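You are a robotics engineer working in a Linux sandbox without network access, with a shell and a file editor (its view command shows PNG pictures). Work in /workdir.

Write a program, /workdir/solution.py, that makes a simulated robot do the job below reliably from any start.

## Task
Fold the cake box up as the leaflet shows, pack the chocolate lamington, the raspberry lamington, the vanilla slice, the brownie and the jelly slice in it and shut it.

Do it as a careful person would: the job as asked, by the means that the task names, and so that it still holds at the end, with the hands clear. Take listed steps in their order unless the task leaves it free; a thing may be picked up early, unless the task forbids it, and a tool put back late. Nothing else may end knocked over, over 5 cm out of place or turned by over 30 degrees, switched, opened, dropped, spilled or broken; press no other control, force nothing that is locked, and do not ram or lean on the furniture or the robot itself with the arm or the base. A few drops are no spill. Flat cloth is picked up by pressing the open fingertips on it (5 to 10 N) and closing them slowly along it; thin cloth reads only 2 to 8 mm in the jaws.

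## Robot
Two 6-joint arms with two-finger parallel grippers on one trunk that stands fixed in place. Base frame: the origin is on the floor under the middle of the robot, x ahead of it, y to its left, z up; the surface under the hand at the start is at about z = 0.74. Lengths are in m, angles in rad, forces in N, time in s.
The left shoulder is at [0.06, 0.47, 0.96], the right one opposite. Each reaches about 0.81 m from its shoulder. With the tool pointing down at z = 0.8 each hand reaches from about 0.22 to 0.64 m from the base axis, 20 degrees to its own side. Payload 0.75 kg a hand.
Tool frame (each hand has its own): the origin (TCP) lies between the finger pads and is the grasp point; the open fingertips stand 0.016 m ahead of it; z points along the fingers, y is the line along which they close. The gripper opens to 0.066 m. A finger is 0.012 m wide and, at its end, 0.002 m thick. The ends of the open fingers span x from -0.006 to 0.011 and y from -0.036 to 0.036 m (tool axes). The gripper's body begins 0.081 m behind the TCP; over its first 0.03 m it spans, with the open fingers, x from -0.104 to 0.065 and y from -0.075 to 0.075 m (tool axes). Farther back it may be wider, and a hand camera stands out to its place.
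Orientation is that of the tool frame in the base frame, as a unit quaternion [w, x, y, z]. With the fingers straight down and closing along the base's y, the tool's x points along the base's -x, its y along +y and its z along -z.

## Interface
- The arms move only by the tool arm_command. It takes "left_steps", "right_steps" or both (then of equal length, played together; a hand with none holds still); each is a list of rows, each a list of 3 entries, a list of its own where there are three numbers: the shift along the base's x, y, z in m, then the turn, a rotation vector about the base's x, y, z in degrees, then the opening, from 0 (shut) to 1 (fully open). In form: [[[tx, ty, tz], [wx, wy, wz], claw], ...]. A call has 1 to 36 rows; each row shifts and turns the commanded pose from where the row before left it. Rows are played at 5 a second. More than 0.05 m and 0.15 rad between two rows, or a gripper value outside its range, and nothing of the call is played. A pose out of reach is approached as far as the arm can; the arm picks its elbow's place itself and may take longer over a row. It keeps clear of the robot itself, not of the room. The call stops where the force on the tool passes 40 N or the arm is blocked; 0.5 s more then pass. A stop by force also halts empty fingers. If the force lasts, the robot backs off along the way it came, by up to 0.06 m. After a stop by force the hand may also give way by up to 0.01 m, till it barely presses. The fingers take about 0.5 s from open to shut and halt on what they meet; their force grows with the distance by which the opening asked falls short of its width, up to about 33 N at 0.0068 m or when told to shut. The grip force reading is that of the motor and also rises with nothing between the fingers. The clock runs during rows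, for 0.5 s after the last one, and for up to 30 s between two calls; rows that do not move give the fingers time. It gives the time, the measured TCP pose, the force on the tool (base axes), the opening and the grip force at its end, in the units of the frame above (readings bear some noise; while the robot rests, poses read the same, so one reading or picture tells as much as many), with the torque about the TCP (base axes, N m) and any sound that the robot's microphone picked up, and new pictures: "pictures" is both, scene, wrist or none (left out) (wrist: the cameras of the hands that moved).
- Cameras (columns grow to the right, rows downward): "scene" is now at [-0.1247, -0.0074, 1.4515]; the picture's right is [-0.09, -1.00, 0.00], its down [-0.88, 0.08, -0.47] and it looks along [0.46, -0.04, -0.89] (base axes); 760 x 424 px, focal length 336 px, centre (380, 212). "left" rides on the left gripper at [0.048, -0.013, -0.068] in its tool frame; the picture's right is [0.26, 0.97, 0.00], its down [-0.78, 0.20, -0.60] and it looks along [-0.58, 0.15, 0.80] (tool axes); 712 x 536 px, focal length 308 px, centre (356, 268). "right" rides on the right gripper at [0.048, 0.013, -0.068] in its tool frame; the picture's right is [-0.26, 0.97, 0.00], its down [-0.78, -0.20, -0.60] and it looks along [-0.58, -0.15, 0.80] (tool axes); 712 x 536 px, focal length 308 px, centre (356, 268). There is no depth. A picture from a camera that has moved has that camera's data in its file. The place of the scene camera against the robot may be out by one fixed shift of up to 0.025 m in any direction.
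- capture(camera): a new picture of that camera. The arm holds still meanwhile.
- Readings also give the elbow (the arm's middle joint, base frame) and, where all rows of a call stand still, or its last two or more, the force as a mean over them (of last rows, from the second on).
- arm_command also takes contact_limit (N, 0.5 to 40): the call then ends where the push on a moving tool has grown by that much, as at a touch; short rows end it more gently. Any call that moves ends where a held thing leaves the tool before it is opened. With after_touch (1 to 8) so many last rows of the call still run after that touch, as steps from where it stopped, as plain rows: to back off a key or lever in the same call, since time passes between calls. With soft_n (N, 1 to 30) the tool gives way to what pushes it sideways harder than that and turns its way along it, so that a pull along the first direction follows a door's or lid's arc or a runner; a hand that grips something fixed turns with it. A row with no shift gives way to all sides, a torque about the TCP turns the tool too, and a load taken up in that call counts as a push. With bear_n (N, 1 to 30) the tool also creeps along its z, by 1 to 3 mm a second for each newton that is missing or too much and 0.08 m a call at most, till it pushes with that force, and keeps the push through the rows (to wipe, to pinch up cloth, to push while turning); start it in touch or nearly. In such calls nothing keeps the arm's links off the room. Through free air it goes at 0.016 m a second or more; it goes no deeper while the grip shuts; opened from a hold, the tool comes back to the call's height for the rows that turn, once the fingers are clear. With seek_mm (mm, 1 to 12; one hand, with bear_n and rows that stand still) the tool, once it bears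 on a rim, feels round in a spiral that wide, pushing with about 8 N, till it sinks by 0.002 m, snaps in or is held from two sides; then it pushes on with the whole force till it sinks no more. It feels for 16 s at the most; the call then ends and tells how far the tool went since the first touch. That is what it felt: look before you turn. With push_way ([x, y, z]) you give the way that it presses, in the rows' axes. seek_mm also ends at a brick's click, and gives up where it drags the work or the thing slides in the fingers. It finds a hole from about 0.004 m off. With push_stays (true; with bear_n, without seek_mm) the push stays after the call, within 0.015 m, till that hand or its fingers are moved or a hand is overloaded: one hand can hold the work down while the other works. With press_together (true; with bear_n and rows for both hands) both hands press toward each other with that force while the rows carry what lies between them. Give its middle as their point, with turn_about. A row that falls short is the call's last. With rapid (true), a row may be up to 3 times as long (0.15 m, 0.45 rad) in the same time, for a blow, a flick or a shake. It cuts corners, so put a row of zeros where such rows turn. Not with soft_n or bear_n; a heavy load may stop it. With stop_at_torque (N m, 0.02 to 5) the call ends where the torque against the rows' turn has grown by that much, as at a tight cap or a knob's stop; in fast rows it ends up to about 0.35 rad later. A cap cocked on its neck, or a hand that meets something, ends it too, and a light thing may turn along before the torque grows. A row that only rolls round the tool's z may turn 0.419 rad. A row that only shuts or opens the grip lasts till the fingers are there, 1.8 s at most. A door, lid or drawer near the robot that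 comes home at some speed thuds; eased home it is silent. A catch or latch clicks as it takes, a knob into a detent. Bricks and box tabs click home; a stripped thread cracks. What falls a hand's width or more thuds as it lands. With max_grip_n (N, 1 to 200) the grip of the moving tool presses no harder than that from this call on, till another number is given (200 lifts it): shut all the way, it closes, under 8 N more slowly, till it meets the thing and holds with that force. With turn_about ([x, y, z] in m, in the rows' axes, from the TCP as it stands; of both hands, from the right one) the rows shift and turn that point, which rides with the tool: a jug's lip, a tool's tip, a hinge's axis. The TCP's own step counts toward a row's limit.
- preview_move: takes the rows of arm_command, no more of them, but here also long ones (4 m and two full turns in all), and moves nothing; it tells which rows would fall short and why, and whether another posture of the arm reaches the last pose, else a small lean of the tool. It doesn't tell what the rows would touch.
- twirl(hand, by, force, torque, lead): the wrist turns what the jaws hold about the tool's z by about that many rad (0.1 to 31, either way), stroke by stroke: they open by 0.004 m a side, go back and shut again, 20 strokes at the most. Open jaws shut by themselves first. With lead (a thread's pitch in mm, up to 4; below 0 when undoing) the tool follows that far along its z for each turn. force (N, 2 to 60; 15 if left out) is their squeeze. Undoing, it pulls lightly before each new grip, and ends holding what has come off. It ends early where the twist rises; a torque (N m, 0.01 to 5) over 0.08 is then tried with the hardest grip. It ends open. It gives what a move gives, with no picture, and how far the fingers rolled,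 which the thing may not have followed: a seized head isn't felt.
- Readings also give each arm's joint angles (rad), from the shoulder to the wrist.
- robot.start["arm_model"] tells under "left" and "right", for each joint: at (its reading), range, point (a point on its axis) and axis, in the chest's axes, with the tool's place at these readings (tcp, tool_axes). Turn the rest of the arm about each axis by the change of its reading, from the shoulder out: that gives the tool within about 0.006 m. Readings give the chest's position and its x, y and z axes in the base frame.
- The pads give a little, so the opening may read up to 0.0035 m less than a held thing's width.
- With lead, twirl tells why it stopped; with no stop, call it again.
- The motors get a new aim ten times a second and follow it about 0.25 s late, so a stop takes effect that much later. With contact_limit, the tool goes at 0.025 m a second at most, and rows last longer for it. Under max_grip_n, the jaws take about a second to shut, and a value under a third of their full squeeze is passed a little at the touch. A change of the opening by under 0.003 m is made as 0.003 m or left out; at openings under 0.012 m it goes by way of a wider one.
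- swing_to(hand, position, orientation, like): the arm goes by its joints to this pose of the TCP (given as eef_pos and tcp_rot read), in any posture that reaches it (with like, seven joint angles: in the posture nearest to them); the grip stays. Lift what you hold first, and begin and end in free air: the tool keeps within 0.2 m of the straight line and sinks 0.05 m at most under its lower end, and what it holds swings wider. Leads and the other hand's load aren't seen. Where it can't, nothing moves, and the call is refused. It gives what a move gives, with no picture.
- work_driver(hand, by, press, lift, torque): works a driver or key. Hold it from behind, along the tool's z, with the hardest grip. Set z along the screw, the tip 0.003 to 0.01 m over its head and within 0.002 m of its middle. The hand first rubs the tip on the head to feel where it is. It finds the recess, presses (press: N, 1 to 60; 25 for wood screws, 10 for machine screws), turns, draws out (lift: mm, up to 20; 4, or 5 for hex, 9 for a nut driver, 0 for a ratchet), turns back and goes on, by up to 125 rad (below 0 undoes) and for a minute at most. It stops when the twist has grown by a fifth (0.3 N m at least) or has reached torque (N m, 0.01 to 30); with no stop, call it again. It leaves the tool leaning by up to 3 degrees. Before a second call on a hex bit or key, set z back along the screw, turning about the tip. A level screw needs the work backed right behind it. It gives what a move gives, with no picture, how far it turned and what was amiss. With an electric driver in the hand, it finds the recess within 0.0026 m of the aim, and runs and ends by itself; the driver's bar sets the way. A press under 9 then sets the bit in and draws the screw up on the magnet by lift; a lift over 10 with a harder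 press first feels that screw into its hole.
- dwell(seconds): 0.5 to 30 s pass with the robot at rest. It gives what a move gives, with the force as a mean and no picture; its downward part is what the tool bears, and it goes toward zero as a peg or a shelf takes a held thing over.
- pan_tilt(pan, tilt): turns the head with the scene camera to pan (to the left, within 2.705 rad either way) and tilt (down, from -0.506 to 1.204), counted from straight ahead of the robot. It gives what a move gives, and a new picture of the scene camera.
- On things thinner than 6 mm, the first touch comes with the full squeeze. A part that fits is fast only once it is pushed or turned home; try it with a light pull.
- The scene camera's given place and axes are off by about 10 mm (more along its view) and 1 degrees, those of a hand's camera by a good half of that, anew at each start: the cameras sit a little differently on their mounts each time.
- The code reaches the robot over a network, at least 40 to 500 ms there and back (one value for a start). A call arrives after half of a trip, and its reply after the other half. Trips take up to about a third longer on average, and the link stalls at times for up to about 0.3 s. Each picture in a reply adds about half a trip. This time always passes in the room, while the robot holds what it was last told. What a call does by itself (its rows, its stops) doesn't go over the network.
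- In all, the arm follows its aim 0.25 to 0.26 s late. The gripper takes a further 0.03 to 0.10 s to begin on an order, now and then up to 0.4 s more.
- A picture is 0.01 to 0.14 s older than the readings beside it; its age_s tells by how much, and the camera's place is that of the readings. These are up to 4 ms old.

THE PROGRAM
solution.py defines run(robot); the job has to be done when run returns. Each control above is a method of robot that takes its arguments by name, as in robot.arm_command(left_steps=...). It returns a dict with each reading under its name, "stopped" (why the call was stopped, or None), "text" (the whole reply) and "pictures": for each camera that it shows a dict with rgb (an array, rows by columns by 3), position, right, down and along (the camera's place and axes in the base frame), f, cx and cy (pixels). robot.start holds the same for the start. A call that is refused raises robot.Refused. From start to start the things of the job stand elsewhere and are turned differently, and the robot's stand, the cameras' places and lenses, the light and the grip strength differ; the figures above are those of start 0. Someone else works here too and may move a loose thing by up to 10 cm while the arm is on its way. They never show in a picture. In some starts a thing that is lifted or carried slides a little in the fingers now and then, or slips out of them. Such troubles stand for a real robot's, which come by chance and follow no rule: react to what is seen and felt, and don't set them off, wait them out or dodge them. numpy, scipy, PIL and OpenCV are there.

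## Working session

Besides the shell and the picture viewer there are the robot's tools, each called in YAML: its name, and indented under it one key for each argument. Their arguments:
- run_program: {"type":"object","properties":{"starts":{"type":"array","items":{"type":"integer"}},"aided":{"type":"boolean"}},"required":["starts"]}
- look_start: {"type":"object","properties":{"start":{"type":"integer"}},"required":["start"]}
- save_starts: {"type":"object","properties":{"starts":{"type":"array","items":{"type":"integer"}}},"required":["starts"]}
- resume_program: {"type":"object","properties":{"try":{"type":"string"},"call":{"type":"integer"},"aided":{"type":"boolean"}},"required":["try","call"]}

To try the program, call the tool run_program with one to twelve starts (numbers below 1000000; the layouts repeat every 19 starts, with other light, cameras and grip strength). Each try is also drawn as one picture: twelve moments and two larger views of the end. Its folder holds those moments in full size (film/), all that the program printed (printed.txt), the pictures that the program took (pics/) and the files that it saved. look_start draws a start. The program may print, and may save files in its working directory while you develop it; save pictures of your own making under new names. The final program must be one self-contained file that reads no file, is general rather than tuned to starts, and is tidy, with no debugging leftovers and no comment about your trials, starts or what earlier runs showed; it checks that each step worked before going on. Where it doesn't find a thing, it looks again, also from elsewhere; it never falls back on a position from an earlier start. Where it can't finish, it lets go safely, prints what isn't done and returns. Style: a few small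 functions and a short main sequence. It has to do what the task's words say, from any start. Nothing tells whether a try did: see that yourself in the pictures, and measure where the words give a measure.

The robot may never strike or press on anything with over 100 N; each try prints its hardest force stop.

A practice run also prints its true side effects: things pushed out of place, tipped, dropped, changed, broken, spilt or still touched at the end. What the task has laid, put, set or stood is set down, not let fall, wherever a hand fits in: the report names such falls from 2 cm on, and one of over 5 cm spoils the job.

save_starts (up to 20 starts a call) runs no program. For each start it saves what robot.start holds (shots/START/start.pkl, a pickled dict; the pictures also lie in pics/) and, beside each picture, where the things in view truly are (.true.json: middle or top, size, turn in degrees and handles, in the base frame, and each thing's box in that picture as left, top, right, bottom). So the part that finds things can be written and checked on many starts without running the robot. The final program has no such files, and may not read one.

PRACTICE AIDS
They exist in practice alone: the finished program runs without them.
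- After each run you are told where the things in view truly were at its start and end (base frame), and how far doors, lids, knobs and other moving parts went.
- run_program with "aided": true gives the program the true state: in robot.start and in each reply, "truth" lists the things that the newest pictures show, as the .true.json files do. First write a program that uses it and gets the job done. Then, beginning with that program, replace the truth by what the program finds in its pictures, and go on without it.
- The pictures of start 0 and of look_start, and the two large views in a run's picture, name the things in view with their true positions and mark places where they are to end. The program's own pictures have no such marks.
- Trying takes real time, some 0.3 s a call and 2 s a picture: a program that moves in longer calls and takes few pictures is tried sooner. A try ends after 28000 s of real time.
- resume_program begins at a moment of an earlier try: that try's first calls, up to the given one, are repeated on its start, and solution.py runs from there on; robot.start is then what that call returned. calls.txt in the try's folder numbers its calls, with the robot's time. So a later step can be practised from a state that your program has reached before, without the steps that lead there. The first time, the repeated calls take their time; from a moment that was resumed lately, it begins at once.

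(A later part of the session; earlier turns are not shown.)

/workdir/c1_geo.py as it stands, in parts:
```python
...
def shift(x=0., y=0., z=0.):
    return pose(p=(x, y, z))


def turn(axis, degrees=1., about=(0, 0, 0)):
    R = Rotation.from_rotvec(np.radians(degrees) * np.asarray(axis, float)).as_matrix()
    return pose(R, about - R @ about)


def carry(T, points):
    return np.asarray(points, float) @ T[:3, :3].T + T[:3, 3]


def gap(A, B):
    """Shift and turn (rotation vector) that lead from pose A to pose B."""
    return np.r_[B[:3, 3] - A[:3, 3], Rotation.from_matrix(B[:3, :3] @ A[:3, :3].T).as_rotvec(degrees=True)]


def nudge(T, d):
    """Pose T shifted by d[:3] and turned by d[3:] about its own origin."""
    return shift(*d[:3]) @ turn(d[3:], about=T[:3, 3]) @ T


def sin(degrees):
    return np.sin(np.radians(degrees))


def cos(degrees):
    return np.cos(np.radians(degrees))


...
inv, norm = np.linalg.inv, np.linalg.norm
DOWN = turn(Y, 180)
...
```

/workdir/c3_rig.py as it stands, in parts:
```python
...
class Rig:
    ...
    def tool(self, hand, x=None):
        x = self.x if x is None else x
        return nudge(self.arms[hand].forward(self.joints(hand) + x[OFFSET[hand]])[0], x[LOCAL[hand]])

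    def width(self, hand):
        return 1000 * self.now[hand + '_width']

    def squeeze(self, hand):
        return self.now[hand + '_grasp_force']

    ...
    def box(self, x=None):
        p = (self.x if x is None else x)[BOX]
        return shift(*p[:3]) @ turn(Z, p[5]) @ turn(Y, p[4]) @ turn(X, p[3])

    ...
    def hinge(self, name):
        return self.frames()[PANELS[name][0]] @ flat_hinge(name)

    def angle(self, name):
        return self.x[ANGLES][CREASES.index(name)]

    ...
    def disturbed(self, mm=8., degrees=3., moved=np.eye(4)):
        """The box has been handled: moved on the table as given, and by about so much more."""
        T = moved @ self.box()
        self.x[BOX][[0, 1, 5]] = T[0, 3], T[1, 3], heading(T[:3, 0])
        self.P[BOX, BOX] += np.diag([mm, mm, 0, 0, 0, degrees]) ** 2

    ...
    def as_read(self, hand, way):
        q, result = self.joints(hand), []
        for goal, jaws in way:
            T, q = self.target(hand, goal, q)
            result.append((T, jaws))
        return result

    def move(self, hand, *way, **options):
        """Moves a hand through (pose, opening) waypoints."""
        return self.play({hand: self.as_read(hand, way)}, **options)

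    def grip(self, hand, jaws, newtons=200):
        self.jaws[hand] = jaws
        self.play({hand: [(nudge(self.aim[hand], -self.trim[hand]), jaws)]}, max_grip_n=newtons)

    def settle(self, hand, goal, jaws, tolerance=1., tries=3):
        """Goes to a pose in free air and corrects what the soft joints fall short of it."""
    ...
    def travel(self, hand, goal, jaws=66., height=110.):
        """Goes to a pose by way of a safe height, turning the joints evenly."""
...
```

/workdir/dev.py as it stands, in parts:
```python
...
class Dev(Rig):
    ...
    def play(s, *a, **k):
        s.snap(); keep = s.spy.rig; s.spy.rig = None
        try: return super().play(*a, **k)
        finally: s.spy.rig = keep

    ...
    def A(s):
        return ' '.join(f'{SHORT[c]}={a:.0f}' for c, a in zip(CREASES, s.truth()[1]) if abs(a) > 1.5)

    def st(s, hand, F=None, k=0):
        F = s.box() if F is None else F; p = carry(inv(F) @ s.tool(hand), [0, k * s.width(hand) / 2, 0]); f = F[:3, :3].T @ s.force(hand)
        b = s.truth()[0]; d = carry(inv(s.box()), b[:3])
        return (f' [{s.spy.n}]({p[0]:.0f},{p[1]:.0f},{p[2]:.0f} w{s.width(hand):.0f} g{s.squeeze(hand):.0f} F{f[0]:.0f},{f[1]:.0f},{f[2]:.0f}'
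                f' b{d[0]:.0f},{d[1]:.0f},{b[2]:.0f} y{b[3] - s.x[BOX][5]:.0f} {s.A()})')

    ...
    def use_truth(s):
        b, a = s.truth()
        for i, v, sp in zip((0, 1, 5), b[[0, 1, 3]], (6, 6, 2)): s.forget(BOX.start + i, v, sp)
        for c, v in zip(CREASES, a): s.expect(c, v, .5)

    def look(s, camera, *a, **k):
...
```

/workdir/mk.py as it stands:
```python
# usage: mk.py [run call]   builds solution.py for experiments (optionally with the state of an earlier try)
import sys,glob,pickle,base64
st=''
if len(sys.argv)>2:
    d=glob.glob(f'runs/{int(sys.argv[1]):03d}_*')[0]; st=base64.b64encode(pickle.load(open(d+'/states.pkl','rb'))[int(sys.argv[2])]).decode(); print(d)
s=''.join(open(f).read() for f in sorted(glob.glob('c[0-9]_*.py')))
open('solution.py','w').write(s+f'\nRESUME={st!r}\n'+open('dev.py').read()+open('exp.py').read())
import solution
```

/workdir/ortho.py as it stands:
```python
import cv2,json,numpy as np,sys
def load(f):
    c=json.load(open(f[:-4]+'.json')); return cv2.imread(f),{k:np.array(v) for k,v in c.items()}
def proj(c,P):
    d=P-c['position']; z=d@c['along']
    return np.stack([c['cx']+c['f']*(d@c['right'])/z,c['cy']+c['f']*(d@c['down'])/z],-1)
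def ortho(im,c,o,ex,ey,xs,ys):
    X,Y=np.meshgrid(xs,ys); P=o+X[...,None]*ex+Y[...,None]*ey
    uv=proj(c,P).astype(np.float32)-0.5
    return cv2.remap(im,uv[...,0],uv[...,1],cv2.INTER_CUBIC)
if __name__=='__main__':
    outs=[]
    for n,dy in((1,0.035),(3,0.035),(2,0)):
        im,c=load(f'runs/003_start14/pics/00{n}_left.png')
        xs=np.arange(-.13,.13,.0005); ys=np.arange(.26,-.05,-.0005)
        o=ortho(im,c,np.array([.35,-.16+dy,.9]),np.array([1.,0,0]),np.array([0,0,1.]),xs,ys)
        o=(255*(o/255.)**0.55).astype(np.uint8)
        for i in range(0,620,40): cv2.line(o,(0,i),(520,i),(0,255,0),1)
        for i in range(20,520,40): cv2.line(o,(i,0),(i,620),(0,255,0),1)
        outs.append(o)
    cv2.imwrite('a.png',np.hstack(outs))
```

```bash
cd /workdir; cat mont.py last.sh; ls runs/029_start10; python3 mont.py a.png 4 1 0.55 runs/029_start10/see_*.jpg
```

```text
import sys,numpy as np,cv2
# usage: mont.py out cols rot scale files...
out,cols,rot,sc=sys.argv[1],int(sys.argv[2]),int(sys.argv[3]),float(sys.argv[4])
ims=[]
for f in sys.argv[5:]:
    im=cv2.imread(f)
    if rot and 'scene' not in f: im=im[::-1,::-1].copy()
    im=cv2.resize(im,None,fx=sc,fy=sc,interpolation=cv2.INTER_CUBIC if sc>1 else cv2.INTER_AREA)
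    cv2.putText(im,f.split('/')[-1],(5,18),0,0.6,(0,255,255),2); ims.append(im)
H=max(i.shape[0] for i in ims);W=max(i.shape[1] for i in ims)
ims=[cv2.copyMakeBorder(i,0,H-i.shape[0],0,W-i.shape[1],0) for i in ims]
while len(ims)%cols: ims.append(ims[0]*0)
cv2.imwrite(out,np.vstack([np.hstack(ims[i:i+cols]) for i in range(0,len(ims),cols)]))
#!/bin/bash
# last.sh cam from to cols scale : montage of the newest run's pictures
P=$(ls -d runs/* | sort | tail -1)/pics
python3 mont.py a.png ${4:-2} 1 ${5:-1} $(ls $P/*$1*.png | sed -n "$2,$3p")
calls.txt
film
film.png
looks.pkl
pics
printed.txt
see_002_left.jpg
see_004_left.jpg
see_006_left.jpg
see_008_left.jpg
see_010_left.jpg
see_012_left.jpg
see_014_left.jpg
see_016_left.jpg
see_018_right.jpg
see_020_right.jpg
see_022_right.jpg
solution.py
states.pkl
```

View /workdir/a.png

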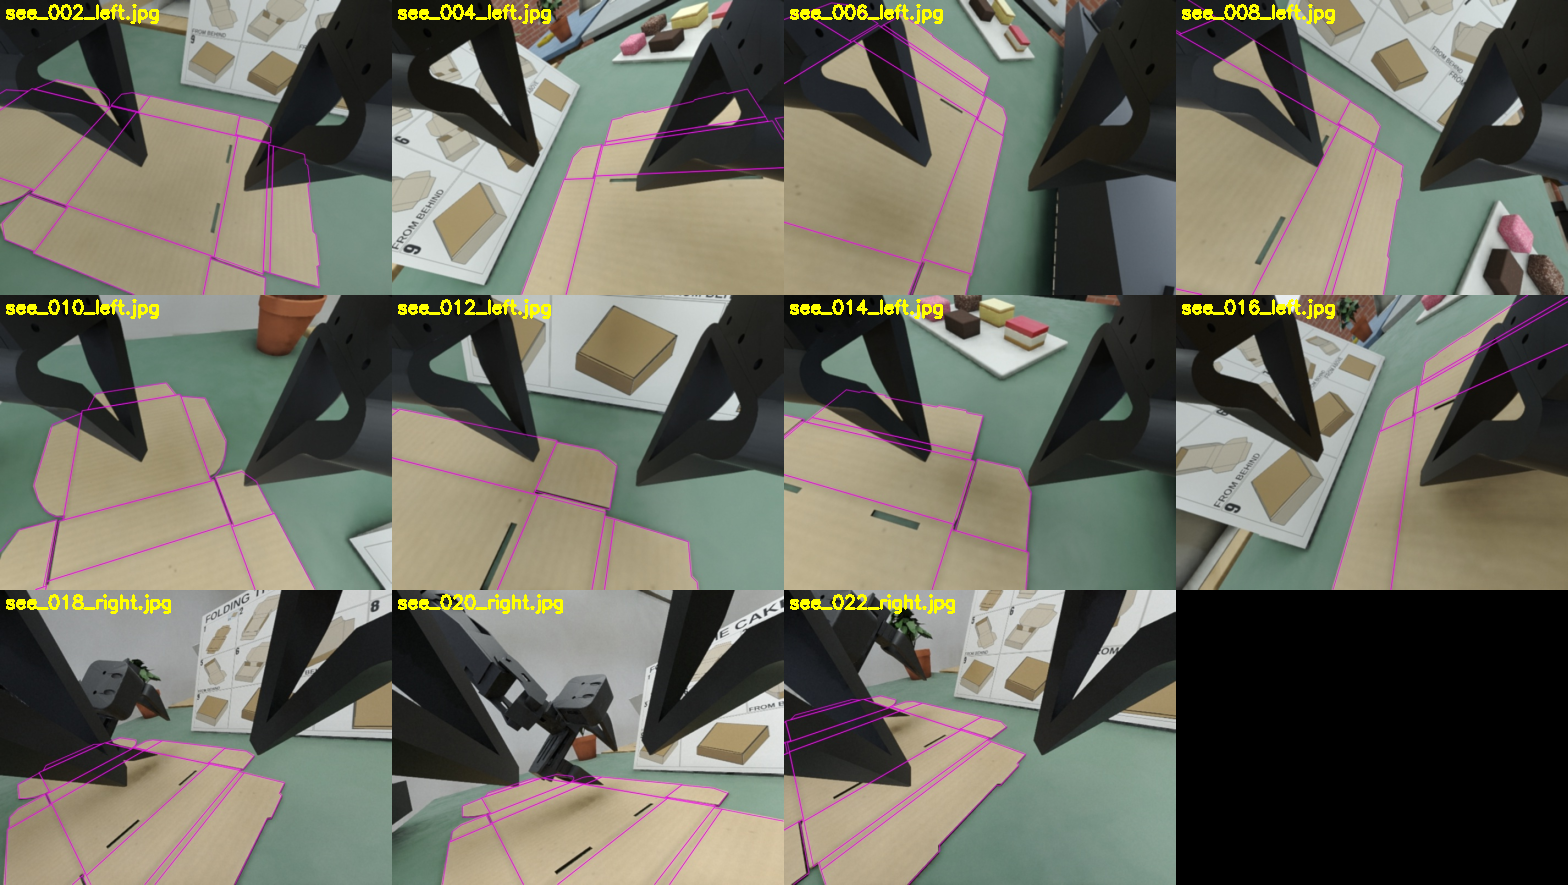

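View /workdir/start0/pics/000_scene.png

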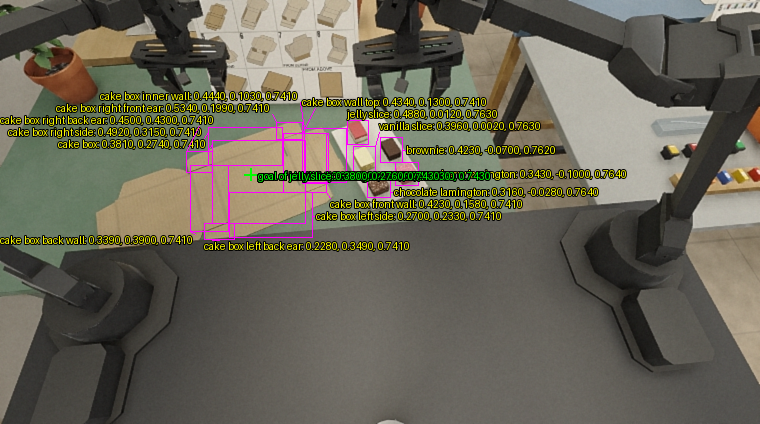

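```bash
cd /workdir; cat maps.py; python3 maps.py
```

```text
import cv2,json,numpy as np
from ortho import *
outs=[]
for n in range(19):
    im,c=load(f'shots/{n}/pics/000_scene.png')
    s=0.003
    ys=np.arange(.8,-.45,-s); xs=np.arange(.85,.13,-s)
    o=ortho(im,c,np.array([0,0,.74]),np.array([0,1.,0]),np.array([1.,0,0]),ys,xs)
    px=lambda x,y:(int((.8-y)/s),int((.85-x)/s))
    for r,col in((.6,(0,255,0)),(.74,(0,255,255))):
        cv2.circle(o,px(.06,-.47),int(r/s),col,1)
    cv2.circle(o,px(.06,.47),int(.6/s),(255,128,0),1)
    cv2.putText(o,str(n),(5,20),0,.7,(0,0,255),2)
    outs.append(o)
outs.append(o*0)
cv2.imwrite('a.png',np.vstack([np.hstack(outs[i:i+4]) for i in range(0,20,4)]))
```

View /workdir/a.png

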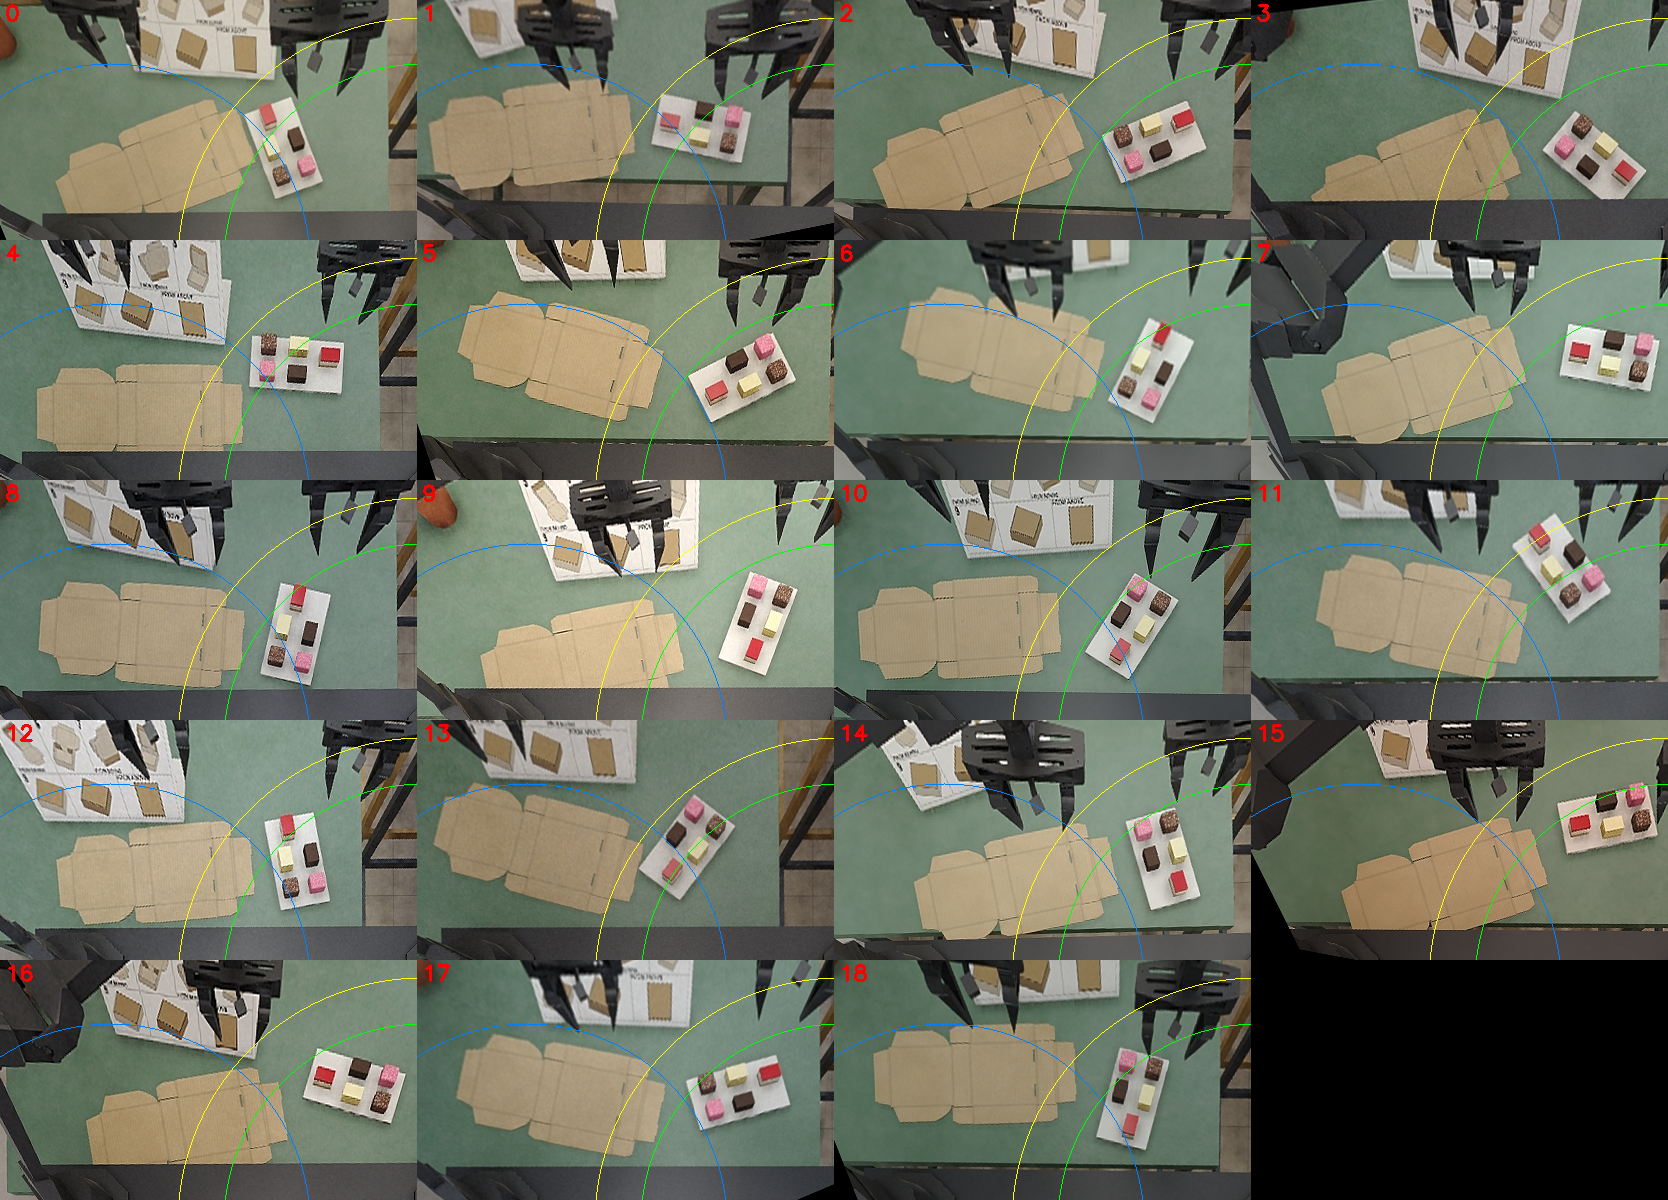

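```bash
cd /workdir; cat pinch.py; ls old; cat xlib2.py | head -120
```

```text
def A(b): return ' '.join(f'{n}={a:.0f}' if abs(a)>5 else f'{n}={a:.1f}' for n,a in b.ang().items() if abs(a)>.7)
def pinch(b,h,pt,psi,grip,seq,press=16,flip=False,lift=True):
    """psi: yaw of the outward direction (0 = -y)"""
    Z=RZ(psi); out=Z.apply(V(0,-1,0)); ax=Z.apply(V(1,0,0)); Q=lambda a: Rot.from_rotvec(np.radians(a)*ax)
    k=-1; R=Q(5.5)*Z*DOWN
    if flip: k=1; R=Q(5.5)*Z*RZ(180)*DOWN
    i=0 if k<0 else 1
    tq=lambda: b.C[h][0].apply(b.last[h+'_wrist_torque'])@ax
    b.reframe(); p=V(*pt,0)
    b.path(**{h:[b.tip(h,p+5*out+V(0,0,60),R,66,k)]},max_grip_n=200); b.see(h)
    b.servo(h,b.tip(h,p+3.5*out+V(0,0,10),R,66,k)); b.see(h)
    b.servo(h,b.tip(h,p+1.5*out+V(0,0,5),R,66,k))
    b.path(**{h:[b.rel(h,(0,0,-press))]},step=.004,tag='press')
    st=lambda: f' ({b.last[h+"_width"]*1000:.1f} g{b.last[h+"_grasp_force"]:.0f} F{b.last[h+"_force"][2]:.0f} T{tq():.1f} o{(b.tips(h)[1-i]-p)@out:.0f} z{b.tips(h)[1-i][2]:.1f}/{b.tips(h)[i][2]:.1f} {A(b)})'
    o=f'{grip}'+st(); t0=tq()
    for n in range(12):
        b.path(**{h:[b.rel(h,(0,0,0),Q(-.5),b.true(h)[0]+V(0,0,-16))]}); t0=min(t0,tq())
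        if tq()>t0+0.45: break
    o+=f' n{n}'+st()
    b.path(**{h:[b.rel(h,w=0)]},tag='close',max_grip_n=grip); o+='\n   '+st()
    for a in seq:
        b.path(**{h:[b.rel(h,(0,0,0),Q(-a),b.tips(h)[i],w=0)]},ang=.06,tag='tilt'); o+=st()
        if b.last[h+'_grasp_force']<2.5 or b.last[h+'_width']<.04: break
    if lift:
        b.path(**{h:[b.rel(h,(0,0,0),w=66)]},tag='open')
        b.path(**{h:[b.rel(h,V(0,0,60),w=66)]},tag='up')
    print(o,'=>',A(b))
def st(b,h):
    p,R=b.true(h); t=b.T['cake box']; c,Rb=b.frame; d=Rb.inv().apply(np.array(t['centre'])-c)*1000
    F=b.C[h][0].apply(b.last[h+'_force']); q=p+R.apply(V(4,0,16))
    return f' ({q[0]:.0f},{q[1]:.0f},{q[2]:.0f} w{b.last[h+"_width"]*1000:.0f} g{b.last[h+"_grasp_force"]:.0f} F{F[0]:.0f},{F[1]:.0f},{F[2]:.0f} b{d[0]:.0f},{d[1]:.0f},{d[2]:.0f} {A(b)})'
def stroke(b,h,H,out,lean,grip,tilts,back=4,w=66,press=10,name='stroke'):
    """H: point on the hinge, out: yaw of the outward direction (0 = -y)"""
    b.reframe(); Z=RZ(out); u=Z.apply(V(0,-1,0)); ax=Z.apply(V(1,0,0)); Q=lambda a: Rot.from_rotvec(np.radians(a)*ax)
    k,R=(1,Z*DOWN) if out<45 else (-1,Z*RZ(180)*DOWN)
    R=Q(lean)*R; i=0 if k>0 else 1; p=V(*H,3)-back*u
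    b.path(**{h:[b.tip(h,p+V(0,0,65),R,w,k)]},max_grip_n=200); b.see(h)
    b.servo(h,b.tip(h,p+V(0,0,5),R,w,k),n=1); b.path(**{h:[b.rel(h,(0,0,-press))]},step=.005); o=name+st(b,h)
    b.path(**{h:[b.rel(h,w=0)]},max_grip_n=grip); o+=st(b,h)
    for a in tilts:
        b.path(**{h:[b.rel(h,(0,0,0),Q(-a),b.tips(h)[i],w=0)]},ang=.07); o+=st(b,h)
    w1=min(66,b.last[h+'_width']*1000+20)
    b.path(**{h:[b.rel(h,(0,0,press/2),w=w1)]})
    b.path(**{h:[b.rel(h,b.true(h)[1].apply(V(0,0,-60)))]}); print(o,'=>',A(b))
def edge(b,h,sx,seq=(15,20,15)):
    e=np.radians(b.ang()['RFE' if sx>0 else 'LFE']); y=-93-33*np.cos(e); z=max(6,33*np.sin(e)-6)
    b.reframe(); R=RZ(-90)*DOWN; Q=lambda a: RY(-sx*a)
    b.path(**{h:[b.tip(h,V(sx*118.5,y,65),R,66,0)]},max_grip_n=200); b.see(h)
    b.servo(h,b.tip(h,V(sx*118.5,y,z+20),R,66,0),n=1); b.see(h)
    b.servo(h,b.tip(h,V(sx*118.5,y,z),R,66,0)); o='edge'+st(b,h)
    b.path(**{h:[b.rel(h,w=0)]},max_grip_n=25); o+=st(b,h)
    for a in seq:
        b.path(**{h:[b.rel(h,(0,0,0),Q(a),V(sx*91.5,0,1.5),w=0)]},ang=.08); o+=st(b,h)
    b.path(**{h:[b.rel(h,w=66)]}); o+=st(b,h)
    b.path(**{h:[b.rel(h,b.true(h)[1].apply(V(0,0,-60)))]}); print(o,'=>',A(b))
an1.py
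an2.py
an3.py
an4.py
an5.py
b.png
chk.py
exp.py
fits.pkl
flat_raw.png
m0.png
m1.png
mk.sh
ov.py
parts.py
pinch.py
rect.py
show_starts.py
tipfit.py
xlib.py
xlib2.py
class X(B):
    """experiments with vision: poses in the box frame, mm"""
    def __init__(s,robot):
        super().__init__(robot); s.frame=s.box(); s.M={}; s.C={}; s.k=0
        for h in('left','right'):
            if h in robot.start['pictures']: s.M[h]=mount(robot.start['pictures'][h],h,robot.start[h+'_width']*1000)
            c,R=s.frame; s.C[h]=(R.inv(),-R.inv().apply(c)*1000)
    def ang(s): return {SHORT[n[9:]]:t['now'] for n,t in s.T.items() if n[9:] in SHORT}
    def true(s,h):
        Q,t=s.C[h]; return Q.apply(s.pos(h)*1000)+t,Q*s.rot(h)
    def tips(s,h):
        p,R=s.true(h); w=s.last[h+'_width']*1000
        return [p+R.apply(V(4,k*w/2,16)) for k in(1,-1)]
    def see(s,h,new=True,update=True):
        if new: s.cap(h)
        pic=s.last['pictures'][h]
        if h not in s.M: s.M[h]=mount(pic,h,s.last[h+'_width']*1000)
        mR,mt=s.M[h]; p,R=s.true(h); R=R.as_matrix()
        cam,x,q=fit(cardness(pic['rgb']),(R@mR,p+R@mt,pic['f'],V(pic['cx'],pic['cy'])),s.ang())
        cv2.imwrite(f'see_{s.n:03d}.png',draw(pic['rgb'],cam,s.ang()))
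        Rt=cam[0]@mR.T; pt=cam[1]-Rt@mt; Q=Rot.from_matrix(Rt)*s.rot(h).inv()
        old=s.C[h]; s.C[h]=(Q,pt-Q.apply(s.pos(h)*1000))
        if not getattr(s,'quiet',0): print('  see',h[0],'tips',*s.tips(h),'z',Rt[:,2].round(2).tolist(),q[0],round(q[1],2))
        if not update: s.C[h]=old
    def P(s,h,p,R,w):
        Q,t=s.C[h]; return Q.inv().apply(V(*p)-t)/1000,Q.inv()*R,w/66
    def tip(s,h,p,R,w,k):
        return s.P(h,V(*p)-R.apply(V(4,k*w/2,16)),R,w)
    def servo(s,h,goal,n=2,**k):
        s.path(**{h:[goal]},**k)
        for i in range(n):
            e=goal[0]-s.pos(h)
            if np.linalg.norm(e)<0.001: break
            s.go(h,s.cmd[h][0]+e,goal[1]*s.rot(h).inv()*s.cmd[h][1],tag='servo')
    def rel(s,h,d=(0,0,0),Q=None,about=None,w=None):
        """next command: shift d (box mm), turn Q about a point (box mm) that rides with the tool"""
        C,t=s.C[h]; p,R,g=s.cmd[h]; p=p+C.inv().apply(V(*d))/1000
        if Q is not None:
            Qb=C.inv()*Q*C; r=C.inv().apply(s.true(h)[0]-V(*about))/1000
            p=p+Qb.apply(r)-r; R=Qb*R
        return p,R,g if w is None else w/66
    def log(s,tag,hs):
        o=f'{s.n} {tag} '
        for h in hs:
            Q=s.C[h][0] if hasattr(s,'C') else RZ(0)
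            a,b=s.tips(h)
            o+=f"{h[0]}: {a} {b} e{Q.apply(s.pos(h)-s.cmd[h][0])*1000} F{np.round(Q.apply(s.last[h+'_force'])).astype(int)} w{s.last[h+'_width']*1000:.1f} g{s.last[h+'_grasp_force']:.0f} "
        t=s.T.get('cake box'); c,R=s.frame
        o+=f"box{np.round(R.inv().apply(np.array(t['centre'])-c)*1000).astype(int)} y{t['yaw']:.0f} t{t['tilt']} "
        o+=' '.join(f"{SHORT[n[9:]]}={s.T[n]['now']:.1f}" for n in s.seen if n[9:] in SHORT and abs(s.T[n]['now'])>0.9)
        for l in s.last['text'].split('\n'):
            if not l.startswith(('time_s','left_','right_','chest','head pan','left joints allow','right joints allow','stops so far')): o+=' |'+l[:170]
        if not getattr(s,'quiet',0) or '|' in o: print(o)
    def reframe(s):
        """follow the true box; the hands' corrections stay as they are in the world"""
        c0,R0=s.frame; c1,R1=s.box(); s.frame=(c1,R1)
        for h,(Q,t) in s.C.items(): s.C[h]=(R1.inv()*R0*Q,R1.inv().apply(R0.apply(t)+(c0-c1)*1000))
```

```bash
cd /workdir
cat > c4_fold.py <<'E'


# ---------------------------------------------------------------- folding with one hand

class Jaws:
    """Poses of a hand that closes across a crease, in that crease's frame (x out along the flat panel, z up)."""

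    def __init__(self, rig, frame, hand='left', camera_side=(-1, 1, 0)):
        self.rig, self.frame, self.hand = rig, frame, hand
        self.flip = np.sign(self.F[:3, 1] @ camera_side)

    @property
    def F(self):
        return self.frame()

    def at(self, x, z, lean=0., jaws=66., finger=0, y=0.):
        """Waypoint with the outer (1) or inner (-1) fingertip, or their middle (0), at x, y, z; the hand leans outward."""
        T = self.F @ shift(x, y, z) @ turn(Y, lean) @ shift(-finger * jaws / 2) @ turn(Z, -90 * self.flip) @ DOWN
        return T, jaws

    def tip(self, finger):
        return carry(inv(self.F) @ self.rig.tool(self.hand), finger * self.flip * self.rig.width(self.hand) / 2 * Y)

    def lean(self):
        z = (inv(self.F) @ self.rig.tool(self.hand))[:3, 2]
        return np.degrees(np.arctan2(-z[0], -z[2]))

    def torque(self):
        return self.F[:3, 1] @ self.rig.now[self.hand + '_wrist_torque']

    def step(self, x=0., z=0., lean=0., about=None, jaws=None, **options):
        """Shifts the hand's aim, and leans it about a point."""
        rig, hand, F = self.rig, self.hand, self.F
        about = self.tip(0) if about is None else np.asarray(about, float)
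        here, n = rig.tool(hand), int(abs(lean) // 6) + 1
        way = rig.as_read(hand, [(F @ shift(x * u, 0, z * u) @ turn(Y, lean * u, about) @ inv(F) @ here, 0)
                                 for u in np.linspace(0, 1, n + 1)])
        aim, old = nudge(rig.aim[hand], -rig.trim[hand]), rig.jaws[hand]
        jaws = old if jaws is None else jaws
        return rig.play({hand: [(nudge(aim, gap(way[0][0], T)), old + (jaws - old) * i / n)
                                for i, (T, _) in enumerate(way) if i]}, **options)

    def leave(self, mm=70., **options):
        """Draws the hand back along its fingers."""
        return self.step(mm * sin(self.lean()), mm * cos(self.lean()), mm=15, **options)


def drag(rig, goal):
    """Slides the box to a pose on the table under two fingertips."""
    grasp = shift(0, 0, 3) @ DOWN
    rig.travel('left', shift(z=60) @ rig.box() @ grasp)
    rig.look('left')
    rig.settle('left', shift(z=6) @ rig.box() @ grasp, 66, 2)
    moved = goal @ inv(rig.box())
    rig.move('left', (shift(z=-4) @ rig.box() @ grasp, 66), mm=5)
    say(rig.st('left'))
    rig.move('left', (shift(z=-4) @ goal @ grasp, 66))
    say(rig.st('left'))
    rig.disturbed(8, 3, moved)
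    rig.move('left', (shift(z=70) @ goal @ grasp, 66))
    rig.look('left')
    say('drag', gap(goal, rig.box()))


def pinch_ear(rig, ear, tilts=(10, 10, 10, 10)):
    """Raises a flat ear a little: one fingertip holds the side down, the other lifts the ear's end by friction."""
    hand = Jaws(rig, lambda: rig.hinge(ear))
    y = -6.5 * np.sign((inv(rig.box()) @ hand.F)[0, 3] * (inv(rig.box()) @ hand.F)[0, 1])
    rig.travel('left', *hand.at(64, 60, 5.5, finger=1, y=y))
    rig.look('left')
    rig.settle('left', *hand.at(62.5, 9, 5.5, finger=1, y=y))
    rig.look('left')
    rig.settle('left', *hand.at(60.5, 3.5, 5.5, finger=1, y=y))
    hand.step(z=-16, mm=4)
    least = hand.torque()
    say('pinch', rig.st('left', hand.F, hand.flip), f'L{hand.lean():.1f} T{least:.2f}', end='')
    for n in range(12):
        hand.step(lean=-.5)
        least = min(least, hand.torque())
        if hand.torque() > least + .45:
            break
    say(' n', n, rig.st('left', hand.F, hand.flip), f'L{hand.lean():.1f} T{hand.torque():.2f}')
    rig.grip('left', 0, 7)
    say(rig.st('left', hand.F, hand.flip), end='')
    for a in tilts:
        hand.step(lean=-a, about=hand.tip(-1), degrees=3.4)
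        say(rig.st('left', hand.F, hand.flip), end='')
        if rig.squeeze('left') < 2.5 or rig.width('left') < 40:
            break
    rig.grip('left', 66)
    hand.step(z=70, mm=15)
    say('=>', rig.A())


def raise_side(rig, side, ear, tilt=50):
    """Takes the raised ear edge to edge and bends the side up by it."""
    hand = Jaws(rig, lambda: rig.hinge(side))
    e = rig.angle(ear)
    y = (93 + 33 * cos(e)) * np.sign((inv(hand.F) @ rig.hinge(ear))[1, 3])
    z = max(4.5, 33 * sin(e) - 7.5)
    rig.travel('left', *hand.at(27, z + 25, y=y))
    rig.look('left')
    rig.settle('left', *hand.at(27, z, y=y))
    say('edge', rig.st('left', hand.F), end='')
    rig.grip('left', 0, 25)
    say(rig.st('left', hand.F), end='')
    for a in (tilt / 2, tilt / 2):
        hand.step(lean=-a, about=(0, 0, 0))
        say(rig.st('left', hand.F), end='')
    hand.step(lean=.6 * tilt, about=(0, 0, 0))
    say(rig.st('left', hand.F), end='')
    rig.grip('left', 66)
    hand.leave()
    say('=>', rig.A())
E
cat >> dev.py <<'E'


def say(*a, **k): print(*a, **k)
E
cat > exp.py <<'E'

def trial(rig):
    rig.use_truth()
    rig.travel('left',rig.box()@shift(-40,-40,110)@turn(Z,-60)@DOWN); rig.look('left')
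    drag(rig,shift(350,300))
    pinch_ear(rig,'right front ear')
    rig.look('left')
    raise_side(rig,'right side','right front ear')
    rig.look('left')
E
python3 mk.py
```

```text
(no output)
```

run_program:
  starts: [10]
  aided: true

```text
start 10: the program ran to its end; ended at 78 s after 48 calls; force stops 0; side effects: slice box front is still touched; slice box right front ear is still touched; picture: runs/030_start10/film.png
truly, at the start (base frame, m): cake box middle [0.409, 0.338, 0.741], turned 4.0 degrees; chocolate lamington middle [0.464, -0.157, 0.764], turned 58.0 degrees; cake box inside top [0.409, 0.34, 0.743], turned 4.0 degrees; raspberry lamington middle [0.505, -0.091, 0.764], turned 58.0 degrees; vanilla slice middle [0.392, -0.112, 0.763], turned 58.0 degrees; brownie middle [0.432, -0.047, 0.762], turned 58.0 degrees; jelly slice middle [0.327, -0.046, 0.763], turned 58.0 degrees; cake box front wall middle [0.418, 0.215, 0.741], turned to -0.0 degrees (shut 90.0, open 0.0); cake box wall top middle [0.42, 0.185, 0.741], turned to -0.0 degrees (shut 90.0, open 0.0); cake box left front ear middle [0.3, 0.207, 0.741], turned to -0.0 degrees (shut 90.0, open 0.0); cake box inner wall middle [0.423, 0.156, 0.741], turned to -0.0 degrees (shut 90.0, open 0.0); cake box left side middle [0.291, 0.329, 0.741], turned to 0.0 degrees (shut 90.0, open 0.0); cake box right front ear middle [0.536, 0.225, 0.741], turned to -0.0 degrees (shut 90.0, open 0.0); cake box right side middle [0.526, 0.347, 0.741], turned to 0.0 degrees (shut 90.0, open 0.0); cake board middle [0.412, -0.08, 0.745], turned 58.0 degrees; cake box back wall middle [0.399, 0.461, 0.741], turned to -0.0 degrees (shut 90.0, open 0.0)
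truly, at the end (base frame, m): cake box middle [0.337, 0.312, 0.778], turned -1.0 degrees; chocolate lamington middle [0.464, -0.157, 0.764], turned 58.0 degrees; cake box inside top [0.337, 0.314, 0.779], turned -1.0 degrees; raspberry lamington middle [0.505, -0.091, 0.764], turned 58.0 degrees; vanilla slice middle [0.392, -0.112, 0.763], turned 58.0 degrees; brownie middle [0.432, -0.047, 0.762], turned 58.0 degrees; jelly slice middle [0.327, -0.046, 0.763], turned 58.0 degrees; cake box right front ear middle [0.45, 0.189, 0.807], turned to 0.4 degrees (shut 90.0, open 0.0); cake box front wall middle [0.335, 0.189, 0.787], turned to -3.2 degrees (shut 90.0, open 0.0); cake box wall top middle [0.334, 0.159, 0.788], turned to 1.2 degrees (shut 90.0, open 0.0); cake box right side middle [0.453, 0.311, 0.796], turned to 18.2 degrees (shut 90.0, open 0.0); cake box inner wall middle [0.334, 0.13, 0.79], turned to 0.3 degrees (shut 90.0, open 0.0); cake box left front ear middle [0.217, 0.191, 0.779], turned to 0.0 degrees (shut 90.0, open 0.0); cake box right back ear middle [0.455, 0.433, 0.785], turned to 0.0 degrees (shut 90.0, open 0.0); leaflet middle [0.722, 0.198, 0.873], turned -86.0 degrees; cake board middle [0.412, -0.08, 0.745], turned 58.0 degrees
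truly, parts that move: cake box front wall turns from 90 (shut) to 0 (open) degrees: -0 at the start, -3.2 to -0 on the way, -3.2 at the end; cake box wall top turns from 90 (shut) to 0 (open) degrees: -0 at the start, -0 to 1.2 on the way, 1.2 at the end; cake box left front ear turns from 90 (shut) to 0 (open) degrees: -0 at the start, -0 to -0 on the way, 0 at the end; cake box inner wall turns from 90 (shut) to 0 (open) degrees: -0 at the start, -0 to 0.3 on the way, 0.3 at the end; cake box left side turns from 90 (shut) to 0 (open) degrees: 0 at the start, 0 to 0.6 on the way, 0.6 at the end; cake box right front ear turns from 90 (shut) to 0 (open) degrees: -0 at the start, -0 to 21.3 on the way, 0.4 at the end; cake box right side turns from 90 (shut) to 0 (open) degrees: 0 at the start, 0 to 47.3 on the way, 18.2 at the end; cake box back wall turns from 90 (shut) to 0 (open) degrees: -0 at the start, -0 to -0 on the way, -0 at the end
  [2] taken
  [4] taken
 [8](0,-0,4 w66 g0 F-9,5,18 b-1,1,-1 y-0 )
 [9](-48,-28,4 w66 g0 F7,2,12 b-44,-24,-1 y-3 )
  [11] taken
drag [11.2  3.   0.   0.   0.   0. ]
  [13] taken
  [16] taken
pinch  [21](61,-4,-1 w65 g0 F-3,-4,18 b1,5,0 y-0 ) L5.2 T-0.38 n 6  [28](62,-4,-1 w66 g0 F0,1,17 b1,5,0 y-0 ) L2.2 T0.74
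 [29](58,-3,-2 w62 g8 F-2,-2,14 b1,4,0 y-0 ) [30](58,-2,10 w62 g6 F-3,-2,17 b0,3,0 y-0 RFE=10) [31](56,-2,21 w61 g5 F-4,0,17 b0,3,0 y-0 RFE=21) [32](43,-1,24 w44 g0 F-3,-1,8 b0,1,0 y-0 RFE=5)=> RFE=7
  [35] taken
  [37] taken
edge  [41](27,-125,3 w66 g1 F1,-1,5 b-3,4,0 y1 RFE=7) [42](26,-125,3 w46 g23 F-1,1,1 b-3,4,0 y1 RFE=7) [43](25,-124,10 w46 g21 F5,-4,3 b-4,5,0 y1 RS=24 RFE=2) [44](19,-128,27 w46 g22 F-0,0,1 b-4,3,3 y-0 RS=47) [45](26,-126,11 w46 g22 F-4,3,1 b-1,6,1 y-0 RS=19 RFE=2)=> RS=18 FW=-3
  [48] taken
```

```bash
cd /workdir; python3 mont.py a.png 2 1 1 runs/030_start10/see_035*.jpg runs/030_start10/see_037*.jpg runs/030_start10/see_048*.jpg runs/030_start10/see_016*.jpg
```

```text
(no output)
```

View /workdir/a.png

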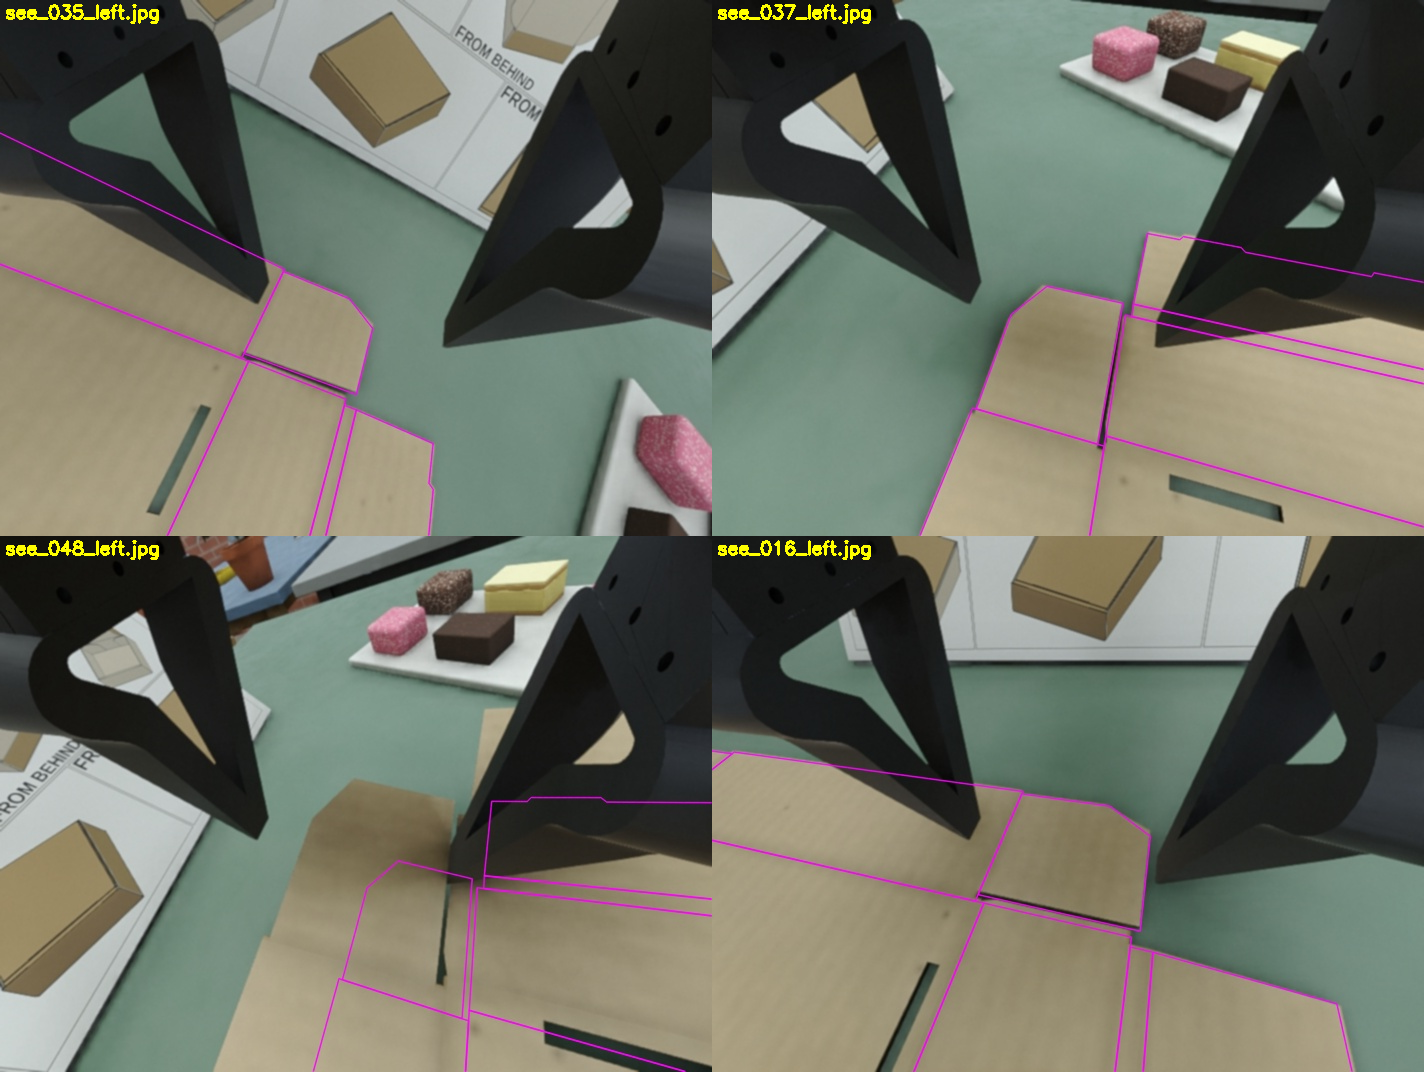

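```bash
cd /workdir; python3 - <<'E'
s=open('c4_fold.py').read()
s=s.replace("def pinch_ear(rig, ear, tilts=(10, 10, 10, 10)):","def pinch_ear(rig, ear, tilts=(10, 10, 10, 10), newtons=7, degrees=3.4):")
s=s.replace("rig.grip('left', 0, 7)","rig.grip('left', 0, newtons)").replace("about=hand.tip(-1), degrees=3.4)","about=hand.tip(-1), degrees=degrees)")
s=s.replace("n = rig.tool(hand), int(abs(lean) // 6) + 1","n = rig.tool(hand), int(abs(lean) / options.get('degrees', 4) - .01) + 1")
s=s.replace("""    y = -6.5 * np.sign((inv(rig.box()) @ hand.F)[0, 3] * (inv(rig.box()) @ hand.F)[0, 1])""","""    y = 6.5 * np.sign(carry(inv(hand.F), rig.box()[:3, 3])[1])""")
open('c4_fold.py','w').write(s)
E
cat > exp.py <<'E'

def trial(rig):
    rig.use_truth()
    rig.travel('left',rig.box()@shift(-40,-40,110)@turn(Z,-60)@DOWN); rig.look('left')
    pinch_ear(rig,'right front ear',(48,),7,8)
    pinch_ear(rig,'right back ear',(48,),10,8)
    pinch_ear(rig,'left front ear',(48,),13,8)
    pinch_ear(rig,'left back ear',(48,),10,4)
E
python3 mk.py
```

```text
(no output)
```

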